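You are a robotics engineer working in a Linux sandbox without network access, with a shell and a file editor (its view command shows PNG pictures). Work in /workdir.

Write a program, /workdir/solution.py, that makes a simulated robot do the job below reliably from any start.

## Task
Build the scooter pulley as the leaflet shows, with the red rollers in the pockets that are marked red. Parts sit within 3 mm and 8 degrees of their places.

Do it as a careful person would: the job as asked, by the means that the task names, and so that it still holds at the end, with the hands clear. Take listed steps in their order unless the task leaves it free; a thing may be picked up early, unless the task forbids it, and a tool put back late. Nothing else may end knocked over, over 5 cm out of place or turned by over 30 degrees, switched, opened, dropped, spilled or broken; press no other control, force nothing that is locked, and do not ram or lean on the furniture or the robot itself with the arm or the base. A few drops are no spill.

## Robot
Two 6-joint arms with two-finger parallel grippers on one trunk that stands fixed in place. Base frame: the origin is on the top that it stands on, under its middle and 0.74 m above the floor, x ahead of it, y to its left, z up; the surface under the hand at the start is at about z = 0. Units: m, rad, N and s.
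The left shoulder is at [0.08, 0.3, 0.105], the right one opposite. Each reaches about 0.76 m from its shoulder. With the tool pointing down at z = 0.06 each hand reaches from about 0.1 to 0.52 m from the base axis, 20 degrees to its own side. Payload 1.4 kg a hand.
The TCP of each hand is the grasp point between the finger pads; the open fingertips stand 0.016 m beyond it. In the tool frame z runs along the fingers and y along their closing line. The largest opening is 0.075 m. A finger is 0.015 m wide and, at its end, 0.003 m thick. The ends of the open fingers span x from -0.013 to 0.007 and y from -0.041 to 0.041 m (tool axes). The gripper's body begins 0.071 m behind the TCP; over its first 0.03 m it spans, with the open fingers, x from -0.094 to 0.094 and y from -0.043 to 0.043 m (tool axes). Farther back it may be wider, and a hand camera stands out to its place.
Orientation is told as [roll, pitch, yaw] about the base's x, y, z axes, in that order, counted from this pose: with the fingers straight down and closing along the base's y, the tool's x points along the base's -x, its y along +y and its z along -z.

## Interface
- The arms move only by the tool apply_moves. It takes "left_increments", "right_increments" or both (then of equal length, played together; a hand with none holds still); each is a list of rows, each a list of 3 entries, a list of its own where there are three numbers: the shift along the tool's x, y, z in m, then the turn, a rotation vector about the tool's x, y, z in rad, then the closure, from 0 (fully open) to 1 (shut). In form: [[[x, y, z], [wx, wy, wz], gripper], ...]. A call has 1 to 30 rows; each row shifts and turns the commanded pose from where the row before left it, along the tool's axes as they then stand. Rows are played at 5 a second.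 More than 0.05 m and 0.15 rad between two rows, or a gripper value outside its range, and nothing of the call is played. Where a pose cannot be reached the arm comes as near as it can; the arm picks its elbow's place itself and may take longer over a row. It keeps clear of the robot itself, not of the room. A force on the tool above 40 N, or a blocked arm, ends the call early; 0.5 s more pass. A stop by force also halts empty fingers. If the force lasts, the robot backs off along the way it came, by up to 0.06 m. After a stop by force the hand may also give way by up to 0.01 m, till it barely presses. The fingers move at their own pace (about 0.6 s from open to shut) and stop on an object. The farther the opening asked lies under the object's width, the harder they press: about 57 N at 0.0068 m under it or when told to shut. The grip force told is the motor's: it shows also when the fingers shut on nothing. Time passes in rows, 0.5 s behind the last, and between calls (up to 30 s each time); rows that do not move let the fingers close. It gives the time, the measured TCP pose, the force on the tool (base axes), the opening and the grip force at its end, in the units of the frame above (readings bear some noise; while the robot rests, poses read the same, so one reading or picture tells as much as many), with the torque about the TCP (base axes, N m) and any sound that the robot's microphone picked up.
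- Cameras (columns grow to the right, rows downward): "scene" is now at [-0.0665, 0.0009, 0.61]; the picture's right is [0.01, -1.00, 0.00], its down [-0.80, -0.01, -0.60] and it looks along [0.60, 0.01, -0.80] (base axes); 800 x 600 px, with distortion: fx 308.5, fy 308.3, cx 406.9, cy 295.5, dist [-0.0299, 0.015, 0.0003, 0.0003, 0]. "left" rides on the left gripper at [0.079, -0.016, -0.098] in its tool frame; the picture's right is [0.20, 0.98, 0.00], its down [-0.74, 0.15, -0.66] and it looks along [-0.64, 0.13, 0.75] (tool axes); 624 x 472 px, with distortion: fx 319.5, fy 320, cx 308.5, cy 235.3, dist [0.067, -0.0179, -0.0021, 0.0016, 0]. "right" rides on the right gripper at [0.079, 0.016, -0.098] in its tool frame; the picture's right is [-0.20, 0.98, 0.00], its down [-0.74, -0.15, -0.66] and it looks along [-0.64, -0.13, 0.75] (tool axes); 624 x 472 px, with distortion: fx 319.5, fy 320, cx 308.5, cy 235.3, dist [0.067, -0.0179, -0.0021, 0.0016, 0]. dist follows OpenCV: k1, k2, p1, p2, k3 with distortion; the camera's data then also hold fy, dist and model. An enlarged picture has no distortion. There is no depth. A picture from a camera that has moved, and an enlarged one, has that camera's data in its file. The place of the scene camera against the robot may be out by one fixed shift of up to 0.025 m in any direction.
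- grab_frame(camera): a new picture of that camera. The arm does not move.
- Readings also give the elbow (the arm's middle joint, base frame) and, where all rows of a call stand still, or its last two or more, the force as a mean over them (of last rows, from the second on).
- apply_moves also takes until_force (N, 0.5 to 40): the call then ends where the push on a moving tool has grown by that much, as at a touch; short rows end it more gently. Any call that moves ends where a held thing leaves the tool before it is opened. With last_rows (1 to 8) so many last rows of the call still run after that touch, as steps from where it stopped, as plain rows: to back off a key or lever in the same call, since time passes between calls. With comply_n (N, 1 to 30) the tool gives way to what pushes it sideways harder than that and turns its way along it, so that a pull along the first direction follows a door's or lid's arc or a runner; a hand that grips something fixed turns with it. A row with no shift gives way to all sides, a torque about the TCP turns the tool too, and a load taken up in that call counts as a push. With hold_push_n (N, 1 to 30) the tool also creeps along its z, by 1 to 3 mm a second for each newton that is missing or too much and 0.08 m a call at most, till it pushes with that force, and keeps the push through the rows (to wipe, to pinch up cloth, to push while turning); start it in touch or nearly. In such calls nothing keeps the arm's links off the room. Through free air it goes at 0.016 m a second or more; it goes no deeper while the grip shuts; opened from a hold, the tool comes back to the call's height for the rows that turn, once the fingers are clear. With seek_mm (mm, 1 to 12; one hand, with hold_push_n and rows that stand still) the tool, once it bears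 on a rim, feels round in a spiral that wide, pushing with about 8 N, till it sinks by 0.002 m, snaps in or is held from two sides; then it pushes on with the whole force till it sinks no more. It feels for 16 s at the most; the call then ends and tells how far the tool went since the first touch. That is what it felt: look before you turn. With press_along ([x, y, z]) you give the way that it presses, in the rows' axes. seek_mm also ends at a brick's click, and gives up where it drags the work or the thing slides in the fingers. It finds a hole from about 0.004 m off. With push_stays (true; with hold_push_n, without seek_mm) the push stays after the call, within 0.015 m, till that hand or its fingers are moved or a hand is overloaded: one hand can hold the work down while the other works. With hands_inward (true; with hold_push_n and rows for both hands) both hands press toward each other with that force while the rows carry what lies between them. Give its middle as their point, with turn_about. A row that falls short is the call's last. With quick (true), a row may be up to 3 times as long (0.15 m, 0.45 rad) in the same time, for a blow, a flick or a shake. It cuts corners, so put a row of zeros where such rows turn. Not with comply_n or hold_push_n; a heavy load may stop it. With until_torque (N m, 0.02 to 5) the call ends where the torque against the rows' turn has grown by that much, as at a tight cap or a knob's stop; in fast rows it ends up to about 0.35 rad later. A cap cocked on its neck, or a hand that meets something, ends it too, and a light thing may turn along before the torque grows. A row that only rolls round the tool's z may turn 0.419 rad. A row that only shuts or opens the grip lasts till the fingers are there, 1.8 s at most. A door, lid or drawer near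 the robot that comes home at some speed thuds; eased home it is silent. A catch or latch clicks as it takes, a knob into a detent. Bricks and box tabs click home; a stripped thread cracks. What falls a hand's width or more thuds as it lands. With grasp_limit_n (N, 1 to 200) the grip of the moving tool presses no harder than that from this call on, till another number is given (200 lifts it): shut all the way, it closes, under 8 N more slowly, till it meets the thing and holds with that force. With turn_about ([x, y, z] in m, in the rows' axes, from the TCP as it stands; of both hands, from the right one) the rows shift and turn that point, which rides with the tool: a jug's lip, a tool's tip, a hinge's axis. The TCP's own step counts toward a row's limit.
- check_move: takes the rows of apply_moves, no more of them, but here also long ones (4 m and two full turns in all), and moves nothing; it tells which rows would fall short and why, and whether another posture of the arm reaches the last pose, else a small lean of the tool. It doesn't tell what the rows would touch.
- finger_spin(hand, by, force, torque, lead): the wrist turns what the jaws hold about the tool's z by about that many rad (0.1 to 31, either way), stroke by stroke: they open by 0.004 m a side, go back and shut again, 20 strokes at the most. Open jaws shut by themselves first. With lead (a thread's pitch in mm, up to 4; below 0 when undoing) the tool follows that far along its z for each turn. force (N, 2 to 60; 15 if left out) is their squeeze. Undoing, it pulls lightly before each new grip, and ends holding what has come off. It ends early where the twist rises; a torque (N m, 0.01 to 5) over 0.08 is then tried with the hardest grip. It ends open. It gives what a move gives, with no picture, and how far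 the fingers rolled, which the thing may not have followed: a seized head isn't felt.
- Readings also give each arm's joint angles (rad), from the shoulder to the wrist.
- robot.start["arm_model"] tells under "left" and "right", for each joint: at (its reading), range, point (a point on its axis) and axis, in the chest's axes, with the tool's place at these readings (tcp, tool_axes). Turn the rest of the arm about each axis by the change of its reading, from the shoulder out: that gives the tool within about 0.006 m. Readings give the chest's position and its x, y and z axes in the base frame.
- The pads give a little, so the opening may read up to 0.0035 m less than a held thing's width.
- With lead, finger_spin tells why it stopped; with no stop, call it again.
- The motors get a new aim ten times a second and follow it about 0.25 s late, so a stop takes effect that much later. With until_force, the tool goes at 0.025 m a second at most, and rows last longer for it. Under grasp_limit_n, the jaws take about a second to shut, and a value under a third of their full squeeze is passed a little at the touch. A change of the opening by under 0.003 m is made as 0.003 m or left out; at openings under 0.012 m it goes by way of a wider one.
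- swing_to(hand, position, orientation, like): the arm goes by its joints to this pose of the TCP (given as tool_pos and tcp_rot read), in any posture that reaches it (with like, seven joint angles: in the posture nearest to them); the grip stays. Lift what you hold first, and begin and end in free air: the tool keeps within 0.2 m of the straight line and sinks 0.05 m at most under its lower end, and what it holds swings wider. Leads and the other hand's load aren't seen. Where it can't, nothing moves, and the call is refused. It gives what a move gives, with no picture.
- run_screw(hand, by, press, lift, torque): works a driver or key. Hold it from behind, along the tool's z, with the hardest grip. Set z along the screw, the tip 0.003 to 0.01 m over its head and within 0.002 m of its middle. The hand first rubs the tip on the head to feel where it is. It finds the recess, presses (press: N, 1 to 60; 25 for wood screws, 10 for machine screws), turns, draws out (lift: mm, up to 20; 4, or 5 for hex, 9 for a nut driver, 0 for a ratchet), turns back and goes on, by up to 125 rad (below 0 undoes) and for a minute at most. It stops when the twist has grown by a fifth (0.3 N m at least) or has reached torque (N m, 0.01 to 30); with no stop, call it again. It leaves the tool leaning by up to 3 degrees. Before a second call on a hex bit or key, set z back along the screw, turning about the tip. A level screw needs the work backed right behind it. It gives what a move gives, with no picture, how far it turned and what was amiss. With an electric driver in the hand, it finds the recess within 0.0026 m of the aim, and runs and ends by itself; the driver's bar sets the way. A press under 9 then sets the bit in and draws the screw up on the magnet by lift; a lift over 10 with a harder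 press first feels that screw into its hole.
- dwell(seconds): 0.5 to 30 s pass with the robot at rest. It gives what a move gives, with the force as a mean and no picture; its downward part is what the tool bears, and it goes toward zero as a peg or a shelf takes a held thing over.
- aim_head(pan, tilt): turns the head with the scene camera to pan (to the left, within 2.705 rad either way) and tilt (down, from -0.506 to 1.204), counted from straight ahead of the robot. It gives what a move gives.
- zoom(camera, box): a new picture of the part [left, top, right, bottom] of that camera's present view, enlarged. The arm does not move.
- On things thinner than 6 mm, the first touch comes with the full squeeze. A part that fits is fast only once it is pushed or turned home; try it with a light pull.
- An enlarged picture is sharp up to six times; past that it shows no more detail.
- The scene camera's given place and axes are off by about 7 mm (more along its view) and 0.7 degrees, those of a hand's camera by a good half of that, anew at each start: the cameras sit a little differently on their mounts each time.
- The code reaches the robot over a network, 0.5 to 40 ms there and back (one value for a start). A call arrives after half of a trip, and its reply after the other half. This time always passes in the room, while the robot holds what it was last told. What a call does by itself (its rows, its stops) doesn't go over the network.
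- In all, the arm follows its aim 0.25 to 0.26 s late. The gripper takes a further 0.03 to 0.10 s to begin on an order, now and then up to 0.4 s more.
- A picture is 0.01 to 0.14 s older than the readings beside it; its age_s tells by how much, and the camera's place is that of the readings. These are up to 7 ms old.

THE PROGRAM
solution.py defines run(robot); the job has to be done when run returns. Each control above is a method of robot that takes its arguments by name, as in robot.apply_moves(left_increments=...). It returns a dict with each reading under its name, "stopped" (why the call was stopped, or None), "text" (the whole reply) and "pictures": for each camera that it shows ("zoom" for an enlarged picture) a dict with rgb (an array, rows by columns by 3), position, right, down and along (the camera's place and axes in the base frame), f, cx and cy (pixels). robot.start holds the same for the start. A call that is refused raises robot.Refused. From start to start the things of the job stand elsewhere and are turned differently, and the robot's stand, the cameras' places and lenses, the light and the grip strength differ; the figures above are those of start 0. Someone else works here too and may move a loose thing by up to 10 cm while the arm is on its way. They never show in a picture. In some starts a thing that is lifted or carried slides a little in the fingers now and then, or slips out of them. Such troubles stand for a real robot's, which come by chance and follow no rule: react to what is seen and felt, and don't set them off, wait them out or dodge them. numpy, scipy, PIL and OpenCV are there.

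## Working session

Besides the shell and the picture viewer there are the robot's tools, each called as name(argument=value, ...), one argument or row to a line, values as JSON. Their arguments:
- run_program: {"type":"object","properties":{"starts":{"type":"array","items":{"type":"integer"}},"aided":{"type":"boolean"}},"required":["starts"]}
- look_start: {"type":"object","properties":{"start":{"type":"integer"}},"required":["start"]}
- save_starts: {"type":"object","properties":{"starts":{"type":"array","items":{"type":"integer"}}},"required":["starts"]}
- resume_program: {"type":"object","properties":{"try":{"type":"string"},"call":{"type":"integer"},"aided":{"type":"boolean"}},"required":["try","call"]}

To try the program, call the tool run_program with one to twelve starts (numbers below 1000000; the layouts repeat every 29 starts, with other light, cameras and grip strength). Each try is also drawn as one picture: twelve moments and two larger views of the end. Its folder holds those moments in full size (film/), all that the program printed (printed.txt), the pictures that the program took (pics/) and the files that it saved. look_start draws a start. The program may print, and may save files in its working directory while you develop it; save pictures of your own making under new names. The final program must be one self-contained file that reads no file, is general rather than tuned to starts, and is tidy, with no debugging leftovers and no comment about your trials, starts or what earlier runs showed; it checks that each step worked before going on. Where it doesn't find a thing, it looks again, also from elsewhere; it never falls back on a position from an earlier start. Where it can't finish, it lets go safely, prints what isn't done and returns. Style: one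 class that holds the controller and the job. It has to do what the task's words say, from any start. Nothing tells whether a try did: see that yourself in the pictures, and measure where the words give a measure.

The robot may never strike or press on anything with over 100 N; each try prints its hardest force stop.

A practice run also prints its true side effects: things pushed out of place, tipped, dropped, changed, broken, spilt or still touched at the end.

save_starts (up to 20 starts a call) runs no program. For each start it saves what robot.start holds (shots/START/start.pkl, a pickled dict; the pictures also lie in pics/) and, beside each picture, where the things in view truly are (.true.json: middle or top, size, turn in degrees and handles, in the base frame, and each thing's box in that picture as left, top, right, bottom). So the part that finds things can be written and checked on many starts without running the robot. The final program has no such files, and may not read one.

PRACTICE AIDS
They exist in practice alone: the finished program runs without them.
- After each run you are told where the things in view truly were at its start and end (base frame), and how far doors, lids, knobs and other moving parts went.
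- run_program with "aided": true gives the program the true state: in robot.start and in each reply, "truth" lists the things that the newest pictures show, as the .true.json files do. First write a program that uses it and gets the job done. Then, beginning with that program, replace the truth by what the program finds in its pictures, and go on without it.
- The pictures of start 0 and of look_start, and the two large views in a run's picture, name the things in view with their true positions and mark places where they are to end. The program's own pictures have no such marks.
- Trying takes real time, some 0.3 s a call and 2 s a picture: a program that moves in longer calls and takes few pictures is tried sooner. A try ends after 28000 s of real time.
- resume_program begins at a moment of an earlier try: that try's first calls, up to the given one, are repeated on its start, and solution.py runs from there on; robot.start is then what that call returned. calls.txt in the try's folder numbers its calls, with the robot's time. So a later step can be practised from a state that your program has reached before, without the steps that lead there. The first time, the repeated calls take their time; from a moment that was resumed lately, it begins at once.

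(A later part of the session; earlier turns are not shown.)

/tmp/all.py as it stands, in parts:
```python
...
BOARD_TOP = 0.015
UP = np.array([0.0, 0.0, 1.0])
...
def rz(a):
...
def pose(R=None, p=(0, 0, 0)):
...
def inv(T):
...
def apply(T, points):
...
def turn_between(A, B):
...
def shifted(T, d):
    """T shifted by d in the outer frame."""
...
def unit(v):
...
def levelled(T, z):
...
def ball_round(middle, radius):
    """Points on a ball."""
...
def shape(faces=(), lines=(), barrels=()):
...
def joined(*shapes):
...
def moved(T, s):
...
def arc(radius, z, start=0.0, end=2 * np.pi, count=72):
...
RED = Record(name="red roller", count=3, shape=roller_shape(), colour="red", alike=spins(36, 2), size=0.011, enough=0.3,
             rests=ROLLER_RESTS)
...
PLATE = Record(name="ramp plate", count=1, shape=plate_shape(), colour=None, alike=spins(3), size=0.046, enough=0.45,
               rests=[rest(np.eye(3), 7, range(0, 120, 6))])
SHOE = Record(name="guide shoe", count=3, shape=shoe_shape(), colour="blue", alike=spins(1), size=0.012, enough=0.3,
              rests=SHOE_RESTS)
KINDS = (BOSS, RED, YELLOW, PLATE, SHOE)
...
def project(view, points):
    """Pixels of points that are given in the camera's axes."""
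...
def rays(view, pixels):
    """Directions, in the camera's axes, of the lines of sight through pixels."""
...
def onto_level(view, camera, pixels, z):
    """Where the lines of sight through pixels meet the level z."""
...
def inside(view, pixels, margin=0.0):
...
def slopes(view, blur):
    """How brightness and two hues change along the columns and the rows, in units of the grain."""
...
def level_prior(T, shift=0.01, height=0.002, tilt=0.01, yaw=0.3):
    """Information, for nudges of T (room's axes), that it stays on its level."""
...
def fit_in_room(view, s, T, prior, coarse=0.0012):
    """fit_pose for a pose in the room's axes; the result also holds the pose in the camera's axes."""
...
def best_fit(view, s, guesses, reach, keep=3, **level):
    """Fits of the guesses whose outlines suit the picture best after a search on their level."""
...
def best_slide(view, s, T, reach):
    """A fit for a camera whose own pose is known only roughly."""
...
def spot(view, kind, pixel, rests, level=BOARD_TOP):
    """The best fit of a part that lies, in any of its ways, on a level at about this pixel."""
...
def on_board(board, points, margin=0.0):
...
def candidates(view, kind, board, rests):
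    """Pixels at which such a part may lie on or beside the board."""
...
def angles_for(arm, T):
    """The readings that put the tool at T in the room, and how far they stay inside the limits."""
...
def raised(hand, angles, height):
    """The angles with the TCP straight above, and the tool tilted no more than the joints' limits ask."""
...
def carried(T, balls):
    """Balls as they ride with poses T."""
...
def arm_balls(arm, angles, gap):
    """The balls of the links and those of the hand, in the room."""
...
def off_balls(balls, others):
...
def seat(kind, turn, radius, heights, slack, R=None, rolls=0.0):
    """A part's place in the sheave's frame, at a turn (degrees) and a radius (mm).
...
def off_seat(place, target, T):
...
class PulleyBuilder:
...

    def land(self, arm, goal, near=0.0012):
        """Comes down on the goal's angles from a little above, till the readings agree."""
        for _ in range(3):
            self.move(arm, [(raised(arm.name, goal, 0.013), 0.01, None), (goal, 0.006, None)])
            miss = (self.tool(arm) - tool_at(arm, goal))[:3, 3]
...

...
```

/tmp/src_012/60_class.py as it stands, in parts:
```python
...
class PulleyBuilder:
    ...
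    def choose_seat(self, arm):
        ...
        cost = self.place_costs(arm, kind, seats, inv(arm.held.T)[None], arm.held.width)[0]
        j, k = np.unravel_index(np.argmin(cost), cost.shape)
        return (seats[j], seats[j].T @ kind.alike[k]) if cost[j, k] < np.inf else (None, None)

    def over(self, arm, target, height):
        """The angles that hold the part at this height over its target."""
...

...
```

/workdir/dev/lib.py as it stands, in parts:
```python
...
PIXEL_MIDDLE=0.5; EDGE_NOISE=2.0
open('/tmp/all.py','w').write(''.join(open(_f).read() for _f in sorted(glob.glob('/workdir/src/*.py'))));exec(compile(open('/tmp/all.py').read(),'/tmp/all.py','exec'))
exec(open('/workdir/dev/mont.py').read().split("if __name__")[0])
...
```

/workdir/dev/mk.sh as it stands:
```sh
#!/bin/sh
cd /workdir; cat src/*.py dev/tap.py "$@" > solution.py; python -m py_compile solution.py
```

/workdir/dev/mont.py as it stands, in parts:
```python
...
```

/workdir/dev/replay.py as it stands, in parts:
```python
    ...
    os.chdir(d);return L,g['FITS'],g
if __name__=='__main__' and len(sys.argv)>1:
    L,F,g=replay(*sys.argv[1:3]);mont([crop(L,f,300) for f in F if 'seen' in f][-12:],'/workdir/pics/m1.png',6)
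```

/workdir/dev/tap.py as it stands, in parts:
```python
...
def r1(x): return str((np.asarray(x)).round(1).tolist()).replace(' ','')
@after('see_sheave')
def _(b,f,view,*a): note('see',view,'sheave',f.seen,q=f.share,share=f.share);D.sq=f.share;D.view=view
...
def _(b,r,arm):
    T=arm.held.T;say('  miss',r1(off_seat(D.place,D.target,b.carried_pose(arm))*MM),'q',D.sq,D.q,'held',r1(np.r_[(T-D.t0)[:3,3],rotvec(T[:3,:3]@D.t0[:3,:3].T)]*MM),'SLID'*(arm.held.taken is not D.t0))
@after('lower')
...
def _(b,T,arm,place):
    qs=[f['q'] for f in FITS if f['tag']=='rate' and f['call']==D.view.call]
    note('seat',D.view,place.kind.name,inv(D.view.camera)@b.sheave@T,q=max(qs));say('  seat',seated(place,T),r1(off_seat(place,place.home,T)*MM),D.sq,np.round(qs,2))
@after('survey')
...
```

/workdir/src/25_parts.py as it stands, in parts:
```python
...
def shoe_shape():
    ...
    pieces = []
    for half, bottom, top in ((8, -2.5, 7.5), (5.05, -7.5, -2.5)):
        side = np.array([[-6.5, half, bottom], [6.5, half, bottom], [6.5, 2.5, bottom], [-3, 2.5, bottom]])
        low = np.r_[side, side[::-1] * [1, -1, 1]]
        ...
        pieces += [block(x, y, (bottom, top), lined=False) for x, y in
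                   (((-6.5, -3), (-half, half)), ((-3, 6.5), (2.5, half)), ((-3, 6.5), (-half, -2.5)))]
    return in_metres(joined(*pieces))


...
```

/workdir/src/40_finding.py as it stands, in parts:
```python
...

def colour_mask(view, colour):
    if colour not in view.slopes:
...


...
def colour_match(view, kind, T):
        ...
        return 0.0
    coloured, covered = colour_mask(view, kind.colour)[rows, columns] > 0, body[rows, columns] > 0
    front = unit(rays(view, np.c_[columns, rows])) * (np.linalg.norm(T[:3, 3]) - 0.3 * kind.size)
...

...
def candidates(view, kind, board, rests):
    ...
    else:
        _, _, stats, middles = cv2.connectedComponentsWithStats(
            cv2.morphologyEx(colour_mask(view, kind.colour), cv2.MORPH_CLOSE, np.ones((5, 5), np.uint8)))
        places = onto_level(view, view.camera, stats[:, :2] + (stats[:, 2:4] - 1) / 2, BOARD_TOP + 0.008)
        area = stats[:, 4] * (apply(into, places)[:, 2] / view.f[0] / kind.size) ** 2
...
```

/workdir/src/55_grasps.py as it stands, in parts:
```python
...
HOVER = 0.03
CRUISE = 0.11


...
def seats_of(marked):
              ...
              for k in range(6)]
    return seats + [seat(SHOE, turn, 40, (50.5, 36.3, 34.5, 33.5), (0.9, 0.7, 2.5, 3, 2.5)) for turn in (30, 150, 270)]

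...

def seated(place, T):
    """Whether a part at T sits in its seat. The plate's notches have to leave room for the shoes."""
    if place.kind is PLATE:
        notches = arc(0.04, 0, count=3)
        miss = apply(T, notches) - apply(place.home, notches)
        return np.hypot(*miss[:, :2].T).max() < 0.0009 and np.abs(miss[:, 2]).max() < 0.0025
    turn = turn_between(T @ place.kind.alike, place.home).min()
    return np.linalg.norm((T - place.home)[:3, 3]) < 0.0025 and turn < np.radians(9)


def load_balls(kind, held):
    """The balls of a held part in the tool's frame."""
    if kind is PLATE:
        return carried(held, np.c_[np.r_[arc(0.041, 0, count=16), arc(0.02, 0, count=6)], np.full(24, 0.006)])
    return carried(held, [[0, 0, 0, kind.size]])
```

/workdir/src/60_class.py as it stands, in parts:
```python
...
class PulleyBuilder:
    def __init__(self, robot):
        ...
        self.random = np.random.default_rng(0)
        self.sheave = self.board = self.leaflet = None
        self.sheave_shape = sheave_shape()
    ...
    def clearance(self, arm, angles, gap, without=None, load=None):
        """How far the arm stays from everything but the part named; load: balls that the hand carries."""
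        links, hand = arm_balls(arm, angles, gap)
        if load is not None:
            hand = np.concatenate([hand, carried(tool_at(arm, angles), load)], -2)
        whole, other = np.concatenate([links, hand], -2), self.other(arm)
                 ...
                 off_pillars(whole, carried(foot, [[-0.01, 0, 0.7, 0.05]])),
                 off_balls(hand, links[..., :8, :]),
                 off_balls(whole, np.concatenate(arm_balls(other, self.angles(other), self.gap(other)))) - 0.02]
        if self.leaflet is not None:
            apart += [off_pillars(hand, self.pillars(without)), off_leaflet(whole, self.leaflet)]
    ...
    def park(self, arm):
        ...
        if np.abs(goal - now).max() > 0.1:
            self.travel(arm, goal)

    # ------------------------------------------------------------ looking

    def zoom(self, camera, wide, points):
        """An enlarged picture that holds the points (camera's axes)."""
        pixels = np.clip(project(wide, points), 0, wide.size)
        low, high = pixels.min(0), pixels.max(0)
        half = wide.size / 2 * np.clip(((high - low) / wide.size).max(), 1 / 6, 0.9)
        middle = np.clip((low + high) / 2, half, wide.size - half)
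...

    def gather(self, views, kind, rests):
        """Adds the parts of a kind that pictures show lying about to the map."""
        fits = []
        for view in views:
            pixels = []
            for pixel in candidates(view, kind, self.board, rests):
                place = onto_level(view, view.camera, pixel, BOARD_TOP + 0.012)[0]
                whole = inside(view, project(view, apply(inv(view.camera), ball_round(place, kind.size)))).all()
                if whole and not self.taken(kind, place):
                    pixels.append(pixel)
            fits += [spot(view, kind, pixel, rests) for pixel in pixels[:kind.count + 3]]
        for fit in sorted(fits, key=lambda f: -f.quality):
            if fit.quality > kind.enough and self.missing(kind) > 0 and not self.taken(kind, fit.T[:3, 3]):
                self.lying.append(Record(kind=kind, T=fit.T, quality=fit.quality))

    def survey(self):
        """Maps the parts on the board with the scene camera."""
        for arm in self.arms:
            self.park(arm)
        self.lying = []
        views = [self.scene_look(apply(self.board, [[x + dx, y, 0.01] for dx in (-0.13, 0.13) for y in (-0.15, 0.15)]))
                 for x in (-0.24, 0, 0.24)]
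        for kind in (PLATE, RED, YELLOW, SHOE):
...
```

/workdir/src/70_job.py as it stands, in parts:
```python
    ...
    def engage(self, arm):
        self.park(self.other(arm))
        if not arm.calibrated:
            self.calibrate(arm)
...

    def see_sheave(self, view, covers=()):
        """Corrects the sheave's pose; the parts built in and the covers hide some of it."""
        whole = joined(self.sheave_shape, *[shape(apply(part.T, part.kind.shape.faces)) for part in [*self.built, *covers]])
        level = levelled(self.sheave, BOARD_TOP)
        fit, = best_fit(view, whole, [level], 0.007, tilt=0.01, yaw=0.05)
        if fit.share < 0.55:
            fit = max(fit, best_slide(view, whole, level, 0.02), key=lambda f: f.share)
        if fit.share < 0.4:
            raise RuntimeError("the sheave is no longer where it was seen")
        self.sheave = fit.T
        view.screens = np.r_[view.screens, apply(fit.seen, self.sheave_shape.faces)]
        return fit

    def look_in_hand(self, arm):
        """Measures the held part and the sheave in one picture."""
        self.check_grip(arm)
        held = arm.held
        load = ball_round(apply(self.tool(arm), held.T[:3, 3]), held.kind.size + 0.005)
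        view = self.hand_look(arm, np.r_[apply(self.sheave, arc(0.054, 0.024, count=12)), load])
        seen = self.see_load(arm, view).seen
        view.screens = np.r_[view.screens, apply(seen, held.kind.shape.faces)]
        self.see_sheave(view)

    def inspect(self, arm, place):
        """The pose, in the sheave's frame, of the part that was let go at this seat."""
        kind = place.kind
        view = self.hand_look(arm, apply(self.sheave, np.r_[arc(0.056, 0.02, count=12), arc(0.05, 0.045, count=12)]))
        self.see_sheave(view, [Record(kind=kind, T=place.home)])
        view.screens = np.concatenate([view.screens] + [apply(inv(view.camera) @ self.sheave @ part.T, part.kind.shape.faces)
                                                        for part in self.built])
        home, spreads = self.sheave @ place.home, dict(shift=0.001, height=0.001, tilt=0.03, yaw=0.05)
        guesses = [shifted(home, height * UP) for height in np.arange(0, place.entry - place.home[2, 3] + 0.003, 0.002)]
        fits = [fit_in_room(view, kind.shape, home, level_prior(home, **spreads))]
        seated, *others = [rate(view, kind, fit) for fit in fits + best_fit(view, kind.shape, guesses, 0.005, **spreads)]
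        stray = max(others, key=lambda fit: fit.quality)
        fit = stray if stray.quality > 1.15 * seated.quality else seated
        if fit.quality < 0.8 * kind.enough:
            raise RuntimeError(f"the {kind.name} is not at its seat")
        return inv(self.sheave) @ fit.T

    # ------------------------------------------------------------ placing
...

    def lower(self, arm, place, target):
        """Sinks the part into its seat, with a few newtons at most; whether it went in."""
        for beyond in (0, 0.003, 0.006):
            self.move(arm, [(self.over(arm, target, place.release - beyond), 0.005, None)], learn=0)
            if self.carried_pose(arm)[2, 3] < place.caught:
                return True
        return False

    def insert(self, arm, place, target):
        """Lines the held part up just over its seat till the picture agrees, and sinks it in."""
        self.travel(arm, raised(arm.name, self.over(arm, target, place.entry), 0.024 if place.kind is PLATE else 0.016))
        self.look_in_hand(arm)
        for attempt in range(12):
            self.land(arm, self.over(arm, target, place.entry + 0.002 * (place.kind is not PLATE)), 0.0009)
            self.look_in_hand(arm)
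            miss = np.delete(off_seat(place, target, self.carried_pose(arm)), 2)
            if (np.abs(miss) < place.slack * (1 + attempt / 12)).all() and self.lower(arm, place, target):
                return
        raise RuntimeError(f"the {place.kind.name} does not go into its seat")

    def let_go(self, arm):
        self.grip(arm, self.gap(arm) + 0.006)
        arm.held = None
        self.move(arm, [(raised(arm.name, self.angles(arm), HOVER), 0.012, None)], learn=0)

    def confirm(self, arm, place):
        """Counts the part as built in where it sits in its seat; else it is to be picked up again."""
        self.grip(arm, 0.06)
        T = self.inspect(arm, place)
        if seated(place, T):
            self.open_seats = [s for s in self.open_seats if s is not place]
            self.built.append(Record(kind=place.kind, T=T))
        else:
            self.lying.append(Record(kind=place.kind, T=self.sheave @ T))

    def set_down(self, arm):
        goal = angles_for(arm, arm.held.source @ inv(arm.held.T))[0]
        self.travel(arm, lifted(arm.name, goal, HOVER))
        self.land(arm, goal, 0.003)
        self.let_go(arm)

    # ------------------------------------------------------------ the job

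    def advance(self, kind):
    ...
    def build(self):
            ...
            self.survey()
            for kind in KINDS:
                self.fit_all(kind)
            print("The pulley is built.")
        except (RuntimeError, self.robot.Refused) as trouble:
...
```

View /workdir/pics/m1.png

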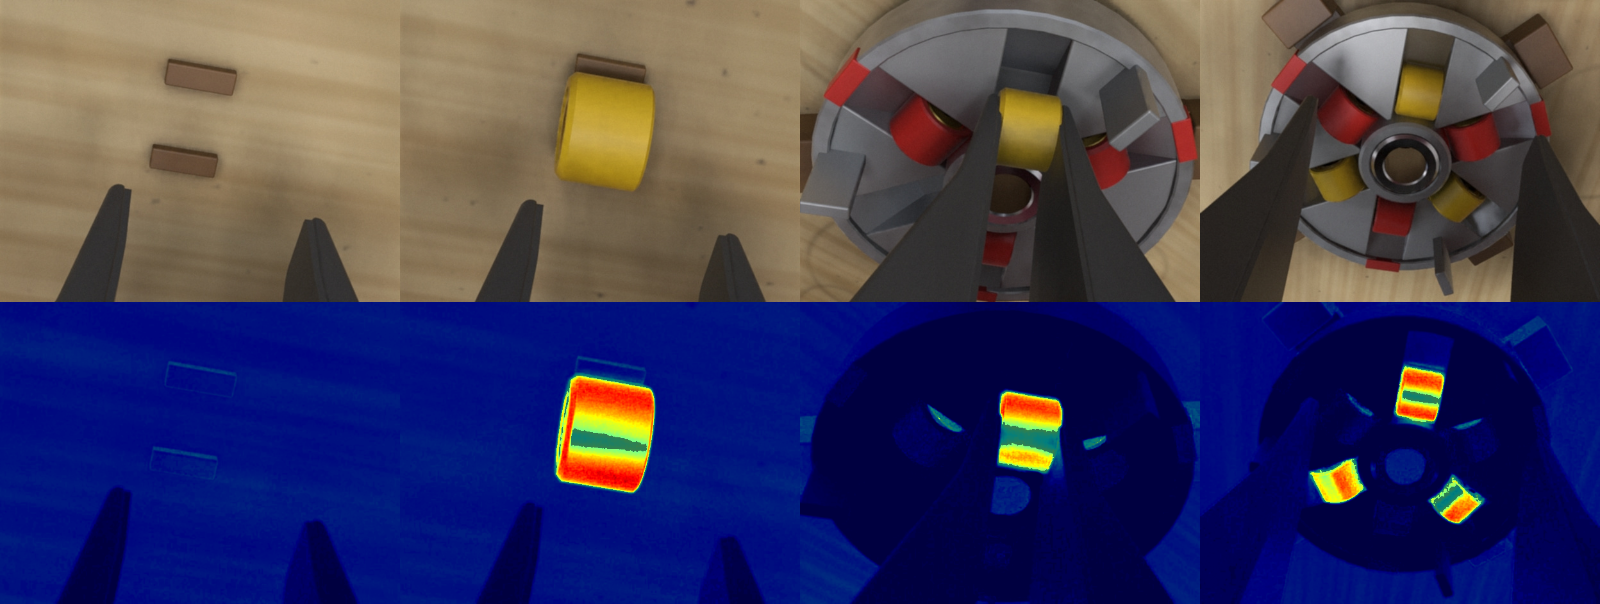

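```bash
cd /workdir && cat > dev/ed.py <<'E'
import glob
def F(n): return glob.glob(f'/workdir/src/{n}_*.py')[0] if isinstance(n,int) else n
def sub(n,a,b):
    f=F(n);s=open(f).read();assert s.count(a)==1,(f,s.count(a),a);open(f,'w').write(s.replace(a,b))
def span(s,name):
    import re
    m=re.search(r'^( *)def '+name+r'\(',s,re.M);ind=len(m.group(1));a=m.start()
    e=re.search(r'\n\n+(?= {0,%d}\S)'%ind,s[a:]);return a,(a+e.start()+1 if e else len(s))
def put(n,name,text):
    """replace function name by text (may hold several functions); empty text deletes"""
    f=F(n);s=open(f).read();a,b=span(s,name)
    open(f,'w').write(s[:a]+text.lstrip('\n')+s[b:] if text else s[:a]+s[b:].lstrip('\n'))
def show(*names):
    s=''.join(open(f).read() for f in sorted(glob.glob('/workdir/src/*.py')))
    for name in names: a,b=span(s,name);print(s[a:b])
if __name__=='__main__':
    import sys;show(*sys.argv[1:])
E
PYTHONPATH=dev python - <<'E'
from ed import *
put(40,'colour_mask','''
def colour_mask(view, colour, distance):
    """The pixels of a colour; the pale glint across a yellow roller at that distance is filled in."""
    if colour not in view.slopes:
        r, g, b = np.moveaxis(np.log(cv2.GaussianBlur(view.rgb.astype(np.float32), (0, 0), 0.7) + 10), -1, 0)
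        if colour == "red":
            mask = (r - g > 0.62) & (g - b < 0.55 * (r - g))
        elif colour == "yellow":
            mask = (g - b > 0.78) & (r - g < 0.45 * (g - b))
            glint = np.ones((2 * int(0.004 * view.f[0] / distance) + 1,) * 2, np.uint8)
            mask = cv2.morphologyEx(mask.astype(np.uint8), cv2.MORPH_CLOSE, glint) & (g - b > 0.4)
        else:
            mask = (b - r > 0.42) & (b - g > 0.2)
        view.slopes[colour] = mask.astype(np.uint8)
    return view.slopes[colour]
''')
sub(40,"colour_mask(view, kind.colour)[rows","colour_mask(view, kind.colour, T[2, 3])[rows")
sub(40,'''        _, _, stats, middles = cv2.connectedComponentsWithStats(
            cv2.morphologyEx(colour_mask(view, kind.colour), cv2.MORPH_CLOSE, np.ones((5, 5), np.uint8)))
''','''        distance = apply(into, onto_level(view, view.camera, view.size / 2, BOARD_TOP))[0, 2]
        mask = cv2.morphologyEx(colour_mask(view, kind.colour, distance), cv2.MORPH_CLOSE, np.ones((5, 5), np.uint8))
        stats = cv2.connectedComponentsWithStats(mask)[2]
''')
sub(25,'''    for half, bottom, top in ((8, -2.5, 7.5), (5.05, -7.5, -2.5)):
        side = np.array([[-6.5, half, bottom], [6.5, half, bottom], [6.5, 2.5, bottom], [-3, 2.5, bottom]])''','''    for half, bottom, top in ((7.94, -2.5, 7.45), (5, -7.45, -2.5)):
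        side = np.array([[-6.45, half, bottom], [6.45, half, bottom], [6.45, 2.5, bottom], [-3, 2.5, bottom]])''')
sub(25,"(((-6.5, -3), (-half, half)), ((-3, 6.5), (2.5, half)), ((-3, 6.5), (-half, -2.5)))]","(((-6.45, -3), (-half, half)), ((-3, 6.45), (2.5, half)), ((-3, 6.45), (-half, -2.5)))]")
# the other arm counts only while it is parked
sub(60,'''                 off_balls(hand, links[..., :8, :]),
                 off_balls(whole, np.concatenate(arm_balls(other, self.angles(other), self.gap(other)))) - 0.02]
''','''                 off_balls(hand, links[..., :8, :])]
        if other is not self.working:
            apart += [off_balls(whole, np.concatenate(arm_balls(other, self.angles(other), self.gap(other)))) - 0.02]
''')
sub(60,'''"""How far the arm stays from everything but the part named; load: balls that the hand carries."""''','''"""How far the arm stays from everything but the part named; load: balls that the hand carries.

        The other arm doesn't count while it is the one at work: it is parked before this one moves.
        """''')
sub(60,"self.sheave = self.board = self.leaflet = None","self.sheave = self.board = self.leaflet = self.working = None")
sub(60,'''            self.travel(arm, goal)

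''','''            self.travel(arm, goal)
        if arm is self.working:
            self.working = None

    def park_both(self):
        for arm in sorted(self.arms, key=lambda arm: arm is not self.working):
            self.park(arm)

''')
sub(60,'''        for arm in self.arms:
            self.park(arm)
''','''        self.park_both()
''')
sub(70,'''        self.park(self.other(arm))
        if not arm''','''        if self.working is self.other(arm):
            self.park(self.working)
        self.working = arm
        if not arm''')
put(60,'taken','''
    def known(self, view, kind, pixel):
        """Whether a line of sight leads to something that is on the map already."""
        things = [(self.sheave @ part.T, part.kind) for part in self.built if part.kind is kind]
        things += [(part.T, part.kind) for part in self.lying]
        balls = [np.r_[T[:3, 3], 0.7 * max(other.size, kind.size)] for T, other in things]
        if kind.colour is None:
            balls.append(np.r_[apply(self.sheave, 0.02 * UP), 0.052])
        balls = carried(inv(view.camera), np.reshape(balls, (-1, 4)))
        return (np.linalg.norm(np.cross(balls[:, :3], unit(rays(view, pixel))), axis=1) < balls[:, 3]).any()

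    def level_under(self, view, pixel):
        """The height of what bears a part that is seen at this pixel: the pulley, the board or the table."""
        top = BOARD_TOP + (0.031 if self.plate() else 0.0225)
        if np.linalg.norm(onto_level(view, view.camera, pixel, top + 0.008)[0, :2] - self.sheave[:2, 3]) < 0.048:
            return top
        return BOARD_TOP * on_board(self.board, onto_level(view, view.camera, pixel, BOARD_TOP + 0.008)[0])

    def plate(self):
        return next((part for part in self.built if part.kind is PLATE), None)
''')
put(60,'gather','''
    def gather(self, views, kind, rests):
        """Adds the parts of a kind that pictures show lying about to the map."""
        found = []
        for view in views:
            pixels = []
            for pixel in candidates(view, kind, self.board, rests):
                place = onto_level(view, view.camera, pixel, BOARD_TOP + 0.012)[0]
                whole = inside(view, project(view, apply(inv(view.camera), ball_round(place, kind.size)))).all()
                if whole and not self.known(view, kind, pixel):
                    pixels.append(pixel)
            found += [(spot(view, kind, pixel, rests, self.level_under(view, pixel)), view) for pixel in pixels[:kind.count + 4]]
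        for fit, view in sorted(found, key=lambda pair: -pair[0].quality):
            new = not self.known(view, kind, project(view, fit.seen[:3, 3]))
            if new and fit.quality > kind.enough and self.missing(kind) > 0:
                self.lying.append(Record(kind=kind, T=fit.T, quality=fit.quality))
''')
sub(60,'''        if kind.colour is None:
''','''        if kind is RED:
            balls += [np.r_[mark, 0.006] for mark in apply(self.sheave, arc(0.05, 0.023, count=6))]
        if kind.colour is None:
''')
put(70,'see_sheave','''
    def see_sheave(self, view, covers=()):
        """Corrects the poses of the sheave and of the plate on it; the parts built in and the covers hide some of them."""
        def solids(parts):
            return [shape(apply(part.T, part.kind.shape.faces)) for part in parts]

        whole = joined(self.sheave_shape, *solids([*self.built, *covers]))
        level = levelled(self.sheave, BOARD_TOP)
        fit, = best_fit(view, whole, [level], 0.007, tilt=0.01, yaw=0.05)
        if fit.share < 0.55:
            fit = max(fit, best_slide(view, whole, level, 0.02), key=lambda f: f.share)
        if fit.share < 0.4:
            raise RuntimeError("the sheave is no longer where it was seen")
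        self.sheave, plate = fit.T, self.plate()
        others = [part for part in self.built if part is not plate]
        view.screens = np.r_[view.screens, apply(fit.seen, joined(self.sheave_shape, *solids(others)).faces)]
        if plate:
            covered = joined(PLATE.shape, *[moved(inv(plate.T), solid) for solid in solids(covers)])
            guesses = [self.sheave @ levelled(plate.T, PLATE_HEIGHT) @ pose(rz(yaw)) for yaw in (0, -0.035, 0.035)]
            fits = [fit_in_room(view, covered, T, level_prior(T, 0.002, 0.0003, 0.01, 0.03), 0.0008) for T in guesses]
            best = max(fits, key=lambda f: f.share)
            plate.T = inv(self.sheave) @ best.T
            view.screens = np.r_[view.screens, apply(best.seen, PLATE.shape.faces)]
        return fit
''')
put(70,'inspect','''
    def inspect(self, arm, place):
        """The pose, in the sheave's frame, of the part that was let go at this seat."""
        kind = place.kind
        view = self.hand_look(arm, apply(self.sheave, np.r_[arc(0.056, 0.02, count=12), arc(0.053, 0.048, count=12)]))
        self.see_sheave(view, [Record(kind=kind, T=place.home)])
        home = self.sheave @ place.home
        spreads = dict(shift=0.002, height=0.001 if kind.shape is RED.shape else 0.004, tilt=0.03, yaw=0.05)
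        guesses = [shifted(home, height * UP) for height in np.arange(0, place.entry - place.home[2, 3] + 0.003, 0.002)]
        fits = [fit_in_room(view, kind.shape, home, level_prior(home, **spreads))]
        seated, *others = [rate(view, kind, fit) for fit in fits + best_fit(view, kind.shape, guesses, 0.005, **spreads)]
        stray = max(others, key=lambda fit: fit.quality)
        fit = stray if stray.quality > 1.1 * seated.quality else seated
        if fit.quality < 0.8 * kind.enough:
            raise RuntimeError(f"the {kind.name} is not at its seat")
        return inv(self.sheave) @ fit.T
''')
put(70,'over','''
    def over(self, arm, place, target, at):
        """The angles that hold the part at a point given in the seat's axes."""
        T = self.sheave @ shifted(target, place.axes[:3, :3] @ at)
        angles, room = angles_for(arm, T @ inv(arm.held.T))
        if room < 0:
            raise RuntimeError(f"the {arm.held.kind.name} can't be brought to its seat as it is held")
        return angles
''')
put(70,'lower','''
    def lower(self, arm, place, target):
        """Sinks the part into its seat, with a few newtons at most; whether it went in."""
        if place.kind is SHOE:
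            return self.slide_down(arm, place, target)
        for beyond in (0, 0.003, 0.006):
            self.move(arm, [(self.over(arm, place, target, (place.release - beyond) * UP), 0.005, None)], learn=0)
            if self.carried_pose(arm)[2, 3] < place.caught:
                return True
        return False

    def slide_down(self, arm, place, target):
        """Sinks a shoe with its back leaning on the post, and toward the side where the plate's notch is."""
        side = 0.0
        for attempt in range(4):
            notch = notch_offset(self.plate().T, place)[1]
            lean = [0.0022, np.clip(side + 1.5 * notch, -0.003, 0.003)]
            self.move(arm, [(self.over(arm, place, target, [*lean, height]), 0.004, None)
                            for height in (0.0425, place.release)], learn=0)
            self.look_in_hand(arm)
            _, aside, height = off_seat(place, target, self.carried_pose(arm))[:3]
            if height < place.caught or height > 0.046:
                return height < place.caught
            side += 1.5 * (notch_offset(self.plate().T, place)[1] - aside)
        return False
''')
sub(70,'''        side = 0.0
        for attempt in range(4):''','''        self.move(arm, [(self.over(arm, place, target, 0.047 * UP), 0.004, None)], learn=0)
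        side = 0.0
        for _ in range(4):''')
sub(70,"self.over(arm, target, place.entry), 0.024","self.over(arm, place, target, place.entry * UP), 0.024")
sub(70,"self.land(arm, self.over(arm, target, place.entry + 0.002 * (place.kind is not PLATE)), 0.0009)","self.land(arm, self.over(arm, place, target, (place.entry + 0.002 * (place.kind is not PLATE)) * UP), 0.0009, hop)")
sub(70,'''        self.travel(arm, raised(arm.name, self.over(arm, place, target, place.entry * UP), 0.024 if place.kind is PLATE else 0.016))
''','''        hop = 0.007 if place.kind is PLATE else 0.013
        if np.linalg.norm(off_seat(place, target, self.carried_pose(arm)) * [1, 1, 0, 0.04, 0.04, 0.04]) > 0.008:
            over = self.over(arm, place, target, place.entry * UP)
            self.travel(arm, raised(arm.name, over, 0.024 if place.kind is PLATE else 0.016))
''')
sub(70,'''        j, k = np.unravel_index(np.argmin(cost), cost.shape)
''','''        cost += self.detour(arm, self.place_poses(kind, seats, inv(arm.held.T)[None], lambda s: s.entry))[0] * (100 if self.on_posts(arm) else 0.3)
        j, k = np.unravel_index(np.argmin(cost), cost.shape)
''')
sub(70,'''    def over(self''','''    def on_posts(self, arm):
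        """Whether the hand holds the plate down between the posts."""
        x, y, z = self.carried_pose(arm)[:3, 3]
        return arm.held.kind is PLATE and np.hypot(x, y) < 0.008 and z < 0.04

    def over(self''')
put(70,'confirm','''
    def confirm(self, arm, place):
        """Counts the part as built in where it sits in its seat; else it is to be picked up again."""
        self.grip(arm, 0.07)
        part = Record(kind=place.kind, T=self.inspect(arm, place), seat=place)
        self.open_seats = [s for s in self.open_seats if s is not place]
        self.built.append(part)
        if not seated(place, part.T):
            self.reopen(part)
        plate = self.plate()
        if plate and not all(notch_fits(plate.T, s) for s in self.open_seats if s.kind is SHOE):
            self.reopen(plate)

    def reopen(self, part):
        self.built = [other for other in self.built if other is not part]
        self.open_seats.append(part.seat)
        self.lying.append(Record(kind=part.kind, T=self.sheave @ part.T))
''')
put(70,'advance','''
    def advance(self):
        """Fits the next part."""
        kind = next(kind for kind in KINDS if any(s.kind is kind for s in self.open_seats))
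        arm = next((arm for arm in self.arms if arm.held), None) or self.fetch(kind)
        place, target = self.choose_seat(arm)
        if place is None:
            self.set_down(arm)
            return
        self.insert(arm, place, target)
        self.let_go(arm)
        self.confirm(arm, place)
''')
put(70,'fit_all','''
    def assemble(self):
        """Fits part after part; gives up after some tries in a row that bring no headway."""
        trouble, most, tries = None, 0, 0
        while self.open_seats:
            if tries == 7:
                raise RuntimeError(trouble or "a part does not stay in its seat")
            try:
                if trouble:
                    self.recover()
                trouble = None
                self.advance()
            except (RuntimeError, self.robot.Refused) as setback:
                trouble = setback
                print("Setback:", setback)
            most, tries = (len(self.built), 0) if len(self.built) > most else (most, tries + 1)
''')
sub(70,'''            for kind in KINDS:
                self.fit_all(kind)
''','''            self.assemble()
''')
sub(70,'''            self.park(arm)


''','''        self.park_both()


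''')
put(55,'seated','''
def seated(place, T):
    """Whether a part at T (sheave's frame) sits in its seat."""
    turn = turn_between(T @ place.kind.alike, place.home).min()
    return np.linalg.norm((T - place.home)[:3, 3].clip([-1, -1, 0])) < 0.0024 and turn < np.radians(9)


def notch_offset(plate, place):
    """How far outward and sideways the plate's notch lies from the middle of a shoe's seat."""
    notches = apply(inv(place.home) @ plate, arc(0.0405, 0, count=3))[:, :2]
    return notches[np.argmin(np.hypot(*notches.T))]


def notch_fits(plate, place):
    outward, sideways = notch_offset(plate, place)
    return outward < 0.0007 and abs(sideways) < 0.00095
''')
sub(55,"seat(SHOE, turn, 40, (50.5, 36.3, 34.5, 33.5), (0.9, 0.7, 2.5, 3, 2.5))","seat(SHOE, turn, 39.5, (50.5, 35.6, 32.5, 33.5), (1.1, 0.7, 2.5, 3, 2.5), rolls=-1)")
sub(55,"CRUISE = 0.11","CRUISE = 0.11\nPLATE_HEIGHT = 0.028")
sub('dev/tap.py',"'SLID'*(arm.held.taken is not D.t0))","'SLID'*(arm.held.taken is not D.t0),pl(b))")
sub('dev/tap.py',"D.sq,np.round(qs,2))","D.sq,np.round(qs,2),pl(b))")
sub('dev/tap.py',"@after('see_sheave')","""def pl(b):
    p=b.plate();return '' if not p else 'plate '+r1(off_seat(p.seat,p.seat.home,p.T)*MM)+' notch '+r1(notch_offset(p.T,D.place)*1e3)
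@after('see_sheave')""")
E
sh dev/mk.sh
```

```text
(no output)
```

run_program(
  starts=[0,2,3],
  aided=true,
)

```text
start 0: the program ran to its end; ended at 83 s after 45 calls; force stops 0; side effects: pulley boss is still touched; picture: runs/014_start0/film.png
truly, at the start (base frame, m): red roller middle [0.206, 0.031, 0.024], turned -40.0 degrees; yellow roller middle [0.365, 0.224, 0.024], turned -40.0 degrees; red roller middle [0.171, -0.011, 0.024], turned -40.0 degrees; yellow roller middle [0.4, 0.267, 0.024], turned -40.0 degrees; red roller middle [0.136, -0.053, 0.024], turned -40.0 degrees; yellow roller middle [0.435, 0.309, 0.024], turned -40.0 degrees; pulley boss middle [0.476, 0.033, 0.029], turned 7.0 degrees; ramp plate middle [0.528, 0.232, 0.03], turned -130.0 degrees; guide shoe middle [0.201, -0.049, 0.023], turned 131.0 degrees; guide shoe middle [0.375, -0.1, 0.023], turned 52.0 degrees; guide shoe middle [0.222, -0.165, 0.023], turned 139.0 degrees; pulley sheave middle [0.336, 0.086, 0.037], turned -130.0 degrees; pulley board middle [0.351, 0.073, 0.015], turned -130.0 degrees; leaflet middle [0.548, -0.089, 0.133], turned -130.0 degrees
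truly, at the end (base frame, m): red roller middle [0.206, 0.031, 0.024], turned -40.0 degrees; yellow roller middle [0.365, 0.224, 0.024], turned -40.0 degrees; red roller middle [0.171, -0.011, 0.024], turned -40.0 degrees; yellow roller middle [0.4, 0.267, 0.024], turned -40.0 degrees; red roller middle [0.136, -0.053, 0.024], turned -40.0 degrees; yellow roller middle [0.435, 0.309, 0.024], turned -40.0 degrees; pulley boss middle [0.334, 0.088, 0.07], turned 2.0 degrees; ramp plate middle [0.528, 0.232, 0.03], turned -130.0 degrees; guide shoe middle [0.201, -0.049, 0.023], turned 131.0 degrees; guide shoe middle [0.375, -0.1, 0.023], turned 52.0 degrees; guide shoe middle [0.222, -0.165, 0.023], turned 139.0 degrees; pulley sheave middle [0.336, 0.086, 0.037], turned -130.0 degrees; pulley board middle [0.351, 0.073, 0.015], turned -130.0 degrees; leaflet middle [0.548, -0.089, 0.133], turned -130.0 degrees
[9] survey ram0.71 red0.66 red0.63 red0.56 yel0.85 yel0.84 yel0.82 gui0.52 gui0.49 gui0.45 bos0.70
[41] == picked boss left cost 0.4 gap 22.9 at [-4.2,0.0,16.2] t 77.4
[45]   miss [2.6,1.0,54.9,-0.1,-0.3,0.1] q 0.74 0.78 held [0.0,-0.1,-0.3,-0.1,0.4,-0.0]  
Traceback (most recent call last):
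  File "solution.py", line 1678, in tapped
    try: job(Tap(robot))
         ~~~^^^^^^^^^^^^
  File "solution.py", line 1718, in <lambda>
    def run(robot): tapped(robot,lambda r:PulleyBuilder(r).build())
                                          ~~~~~~~~~~~~~~~~~~~~~~^^
  File "solution.py", line 1636, in build
    self.assemble()
    ~~~~~~~~~~~~~^^
  File "solution.py", line 1626, in assemble
    self.advance()
    ~~~~~~~~~~~~^^
  File "solution.py", line 1605, in advance
    self.insert(arm, place, target)
    ~~~~~~~~~~~^^^^^^^^^^^^^^^^^^^^
  File "solution.py", line 1560, in insert
    self.land(arm, self.over(arm, place, target, (place.entry + 0.002 * (place.kind is not PLATE)) * UP), 0.0009, hop)
    ~~~~~~~~~^^^^^^^^^^^^^^^^^^^^^^^^^^^^^^^^^^^^^^^^^^^^^^^^^^^^^^^^^^^^^^^^^^^^^^^^^^^^^^^^^^^^^^^^^^^^^^^^^^^^^^^^^
TypeError: PulleyBuilder.land() takes from 3 to 4 positional arguments but 5 were given

start 2: the program ran to its end; ended at 75 s after 42 calls; force stops 0; side effects: pulley boss is still touched; picture: runs/014_start2/film.png
truly, at the start (base frame, m): red roller middle [0.281, 0.131, 0.024], turned -50.0 degrees; yellow roller middle [0.472, 0.293, 0.024], turned -50.0 degrees; red roller middle [0.239, 0.096, 0.024], turned -50.0 degrees; yellow roller middle [0.514, 0.329, 0.024], turned -50.0 degrees; red roller middle [0.197, 0.06, 0.024], turned -50.0 degrees; yellow roller middle [0.556, 0.364, 0.024], turned -50.0 degrees; pulley boss middle [0.386, 0.008, 0.029], turned -102.0 degrees; ramp plate middle [0.633, 0.272, 0.03], turned -140.0 degrees; guide shoe middle [0.432, 0.055, 0.023], turned -140.0 degrees; guide shoe middle [0.504, 0.069, 0.023], turned -173.0 degrees; guide shoe middle [0.274, -0.108, 0.023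], turned -169.0 degrees; pulley sheave middle [0.419, 0.162, 0.037], turned -140.0 degrees; pulley board middle [0.432, 0.147, 0.015], turned -140.0 degrees; leaflet middle [0.596, -0.047, 0.133], turned -140.0 degrees
truly, at the end (base frame, m): red roller middle [0.281, 0.131, 0.024], turned -50.0 degrees; yellow roller middle [0.472, 0.293, 0.024], turned -50.0 degrees; red roller middle [0.239, 0.096, 0.024], turned -50.0 degrees; yellow roller middle [0.514, 0.329, 0.024], turned -50.0 degrees; red roller middle [0.197, 0.06, 0.024], turned -50.0 degrees; yellow roller middle [0.556, 0.364, 0.024], turned -50.0 degrees; pulley boss middle [0.417, 0.163, 0.072], turned -99.0 degrees; ramp plate middle [0.633, 0.272, 0.03], turned -140.0 degrees; guide shoe middle [0.432, 0.055, 0.023], turned -140.0 degrees; guide shoe middle [0.504, 0.069, 0.023], turned -173.0 degrees; guide shoe middle [0.274, -0.108, 0.023], turned -169.0 degrees; pulley sheave middle [0.419, 0.162, 0.037], turned -140.0 degrees; pulley board middle [0.432, 0.147, 0.015], turned -140.0 degrees; leaflet middle [0.596, -0.047, 0.133], turned -140.0 degrees
[9] survey ram0.73 red0.53 red0.52 red0.50 yel0.87 yel0.87 yel0.86 gui0.59 gui0.54 gui0.49 bos0.74
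[38] == picked boss left cost 0.39 gap 22.9 at [-6.1,-0.0,18.3] t 69.9
[42]   miss [0.1,1.2,56.6,0.3,-0.4,-0.1] q 0.76 0.79 held [1.5,-0.0,-1.2,-0.0,0.4,-0.0]  
Traceback (most recent call last):
  File "solution.py", line 1678, in tapped
    try: job(Tap(robot))
         ~~~^^^^^^^^^^^^
  File "solution.py", line 1718, in <lambda>
    def run(robot): tapped(robot,lambda r:PulleyBuilder(r).build())
                                          ~~~~~~~~~~~~~~~~~~~~~~^^
  File "solution.py", line 1636, in build
    self.assemble()
    ~~~~~~~~~~~~~^^
  File "solution.py", line 1626, in assemble
    self.advance()
    ~~~~~~~~~~~~^^
  File "solution.py", line 1605, in advance
    self.insert(arm, place, target)
    ~~~~~~~~~~~^^^^^^^^^^^^^^^^^^^^
  File "solution.py", line 1560, in insert
    self.land(arm, self.over(arm, place, target, (place.entry + 0.002 * (place.kind is not PLATE)) * UP), 0.0009, hop)
    ~~~~~~~~~^^^^^^^^^^^^^^^^^^^^^^^^^^^^^^^^^^^^^^^^^^^^^^^^^^^^^^^^^^^^^^^^^^^^^^^^^^^^^^^^^^^^^^^^^^^^^^^^^^^^^^^^^
TypeError: PulleyBuilder.land() takes from 3 to 4 positional arguments but 5 were given

start 3: the program ran to its end; ended at 116 s after 63 calls; force stops 0; side effects: pulley boss is still touched; picture: runs/014_start3/film.png
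truly, at the start (base frame, m): red roller middle [0.27, 0.136, 0.024], turned -47.0 degrees; yellow roller middle [0.453, 0.306, 0.024], turned -47.0 degrees; red roller middle [0.23, 0.099, 0.024], turned -47.0 degrees; yellow roller middle [0.494, 0.344, 0.024], turned -47.0 degrees; red roller middle [0.189, 0.061, 0.024], turned -47.0 degrees; yellow roller middle [0.534, 0.381, 0.024], turned -47.0 degrees; pulley boss middle [0.368, 0.04, 0.029], turned -26.0 degrees; ramp plate middle [0.616, 0.293, 0.03], turned -137.0 degrees; guide shoe middle [0.337, -0.05, 0.023], turned -169.0 degrees; guide shoe middle [0.451, 0.007, 0.023], turned 166.0 degrees; guide shoe middle [0.249, -0.088, 0.023], turned 155.0 degrees; pulley sheave middle [0.406, 0.173, 0.037], turned -137.0 degrees; pulley board middle [0.42, 0.159, 0.015], turned -137.0 degrees; leaflet middle [0.559, -0.064, 0.133], turned -138.0 degrees
truly, at the end (base frame, m): red roller middle [0.27, 0.136, 0.024], turned -47.0 degrees; yellow roller middle [0.453, 0.306, 0.024], turned -47.0 degrees; red roller middle [0.23, 0.099, 0.024], turned -47.0 degrees; yellow roller middle [0.494, 0.344, 0.024], turned -47.0 degrees; red roller middle [0.189, 0.061, 0.024], turned -47.0 degrees; yellow roller middle [0.534, 0.381, 0.024], turned -47.0 degrees; pulley boss middle [0.406, 0.172, 0.07], turned -31.0 degrees; ramp plate middle [0.616, 0.293, 0.03], turned -137.0 degrees; guide shoe middle [0.337, -0.05, 0.023], turned -169.0 degrees; guide shoe middle [0.451, 0.007, 0.023], turned 166.0 degrees; guide shoe middle [0.249, -0.088, 0.023], turned 155.0 degrees; pulley sheave middle [0.406, 0.173, 0.037], turned -137.0 degrees; pulley board middle [0.42, 0.159, 0.015], turned -137.0 degrees;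 leaflet middle [0.559, -0.064, 0.133], turned -138.0 degrees
[9] survey ram0.74 red0.54 red0.53 red0.50 yel0.88 yel0.88 yel0.86 gui0.51 gui0.48 gui0.41 bos0.72
[41] == picked boss left cost 0.39 gap 22.8 at [-5.0,0.0,18.4] t 74.9
[42] ROBOT apply_moves stopped in row 6 (left hand): the held thing left the tool; the commanded pose is now the measured one ['stopped in row 6 (left hand): the held thing left the tool; the commanded pose is now the measured one']
Setback: a move ended early: stopped in row 6 (left hand): the held thing left the tool; the commanded pose is now the measured one
[52] survey ram0.74 red0.54 red0.52 red0.50 yel0.89 yel0.88 yel0.88 gui0.50 gui0.48 gui0.41 bos0.72
[59] == picked boss left cost 0.5 gap 22.6 at [-5.5,-0.0,19.7] t 110.7
[63]   miss [-0.8,0.6,55.1,0.7,-0.3,0.0] q 0.76 0.81 held [1.0,0.1,0.4,-0.3,0.3,-0.1]  
Traceback (most recent call last):
  File "solution.py", line 1678, in tapped
    try: job(Tap(robot))
         ~~~^^^^^^^^^^^^
  File "solution.py", line 1718, in <lambda>
    def run(robot): tapped(robot,lambda r:PulleyBuilder(r).build())
                                          ~~~~~~~~~~~~~~~~~~~~~~^^
  File "solution.py", line 1636, in build
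    self.assemble()
    ~~~~~~~~~~~~~^^
  File "solution.py", line 1626, in assemble
    self.advance()
    ~~~~~~~~~~~~^^
  File "solution.py", line 1605, in advance
    self.insert(arm, place, target)
    ~~~~~~~~~~~^^^^^^^^^^^^^^^^^^^^
  File "solution.py", line 1560, in insert
    self.land(arm, self.over(arm, place, target, (place.entry + 0.002 * (place.kind is not PLATE)) * UP), 0.0009, hop)
    ~~~~~~~~~^^^^^^^^^^^^^^^^^^^^^^^^^^^^^^^^^^^^^^^^^^^^^^^^^^^^^^^^^^^^^^^^^^^^^^^^^^^^^^^^^^^^^^^^^^^^^^^^^^^^^^^^^
TypeError: PulleyBuilder.land() takes from 3 to 4 positional arguments but 5 were given
```

```bash
cd /workdir && cat > dev/lint.py <<'E'
import ast,sys,builtins,symtable,glob,inspect
src=''.join(open(f).read() for f in sorted(glob.glob('/workdir/src/*.py')));g={};exec(src,g);tree=ast.parse(src);C=g['PulleyBuilder']
def walk(t):
    for s in t.get_symbols():
        if s.is_global() and s.is_referenced() and s.get_name() not in g and not hasattr(builtins,s.get_name()): print('undefined',s.get_name(),'in',t.get_name())
        if '-v' in sys.argv and t.get_type()=='function' and s.is_local() and not s.is_referenced() and s.get_name() not in('_','.0','self') and not any(s.get_name() in c.get_identifiers() for c in t.get_children()): print('unused local',s.get_name(),t.get_name())
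    for c in t.get_children(): walk(c)
walk(symtable.symtable(src,'s','exec'))
attrs={n.attr for n in ast.walk(tree) if isinstance(n,ast.Attribute) and isinstance(n.ctx,ast.Store)}
for n in ast.walk(tree):
    if isinstance(n,ast.Attribute) and isinstance(n.value,ast.Name) and n.value.id=='self' and n.attr not in attrs and not hasattr(C,n.attr): print('no attr',n.attr,n.lineno)
    if isinstance(n,ast.Call) and not any(isinstance(a,ast.Starred) for a in n.args) and all(k.arg for k in n.keywords):
        f=None;k=0
        if isinstance(n.func,ast.Name) and inspect.isfunction(g.get(n.func.id)): f=g[n.func.id]
        if isinstance(n.func,ast.Attribute) and getattr(n.func.value,'id',0)=='self' and hasattr(C,n.func.attr): f=getattr(C,n.func.attr);k=1
        if f:
            try: inspect.signature(f).bind(*[0]*(len(n.args)+k),**{w.arg:0 for w in n.keywords})
            except TypeError as e: print('call',f.__name__,n.lineno,e)
if '-v' in sys.argv:
    used={n.id for n in ast.walk(tree) if isinstance(n,ast.Name) and isinstance(n.ctx,ast.Load)}|{n.attr for n in ast.walk(tree) if isinstance(n,ast.Attribute)}
    print('unused:',[k for k in list(g)+list(vars(C)) if k not in used and not k.startswith('__')])
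    print('long:',[i+1 for i,l in enumerate(src.split('\n')) if len(l)>125])
E
echo 'python dev/lint.py' >> dev/mk.sh; python dev/lint.py
PYTHONPATH=dev python - <<'E'
from ed import *
sub(60,"def land(self, arm, goal, near=0.0012):","def land(self, arm, goal, near=0.0012, hop=0.013):")
sub(60,"raised(arm.name, goal, 0.013)","raised(arm.name, goal, hop)")
E
sh dev/mk.sh
python - <<'E'
exec(open('dev/lib.py').read())
L,F=load2(14,3)
for n in range(40,46): print(n,L[n]['name'],L[n]['r']['clock'],L[n]['r']['left_tool_pos'],L[n]['r']['left_finger_gap'],[(t['centre'],t.get('tilt')) for t in L[n]['r']['truth'] if 'boss' in t['name']])
E
```

```text
undefined R in top
undefined height in top
undefined z in top
undefined x in top
call land 1560 too many positional arguments
undefined R in top
undefined height in top
undefined z in top
undefined x in top
40 apply_moves 73.8 [0.3643, 0.0353, 0.0466] 0.036 [([0.368, 0.04, 0.029], 0)]
41 apply_moves 74.9 [0.3639, 0.0354, 0.0464] 0.0228 [([0.367, 0.04, 0.029], 0)]
42 apply_moves 76.8 [0.364, 0.0357, 0.1039] 0.0 [([0.374, 0.034, 0.029], 0)]
43 apply_moves 77.9 [0.364, 0.0358, 0.1034] 0.006 [([0.374, 0.034, 0.029], 0)]
44 apply_moves 79.2 [0.3633, 0.0366, 0.1314] 0.006 [([0.374, 0.034, 0.029], 0)]
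45 apply_moves 80.2 [0.3635, 0.037, 0.1314] 0.006 [([0.374, 0.034, 0.029], 0)]
```

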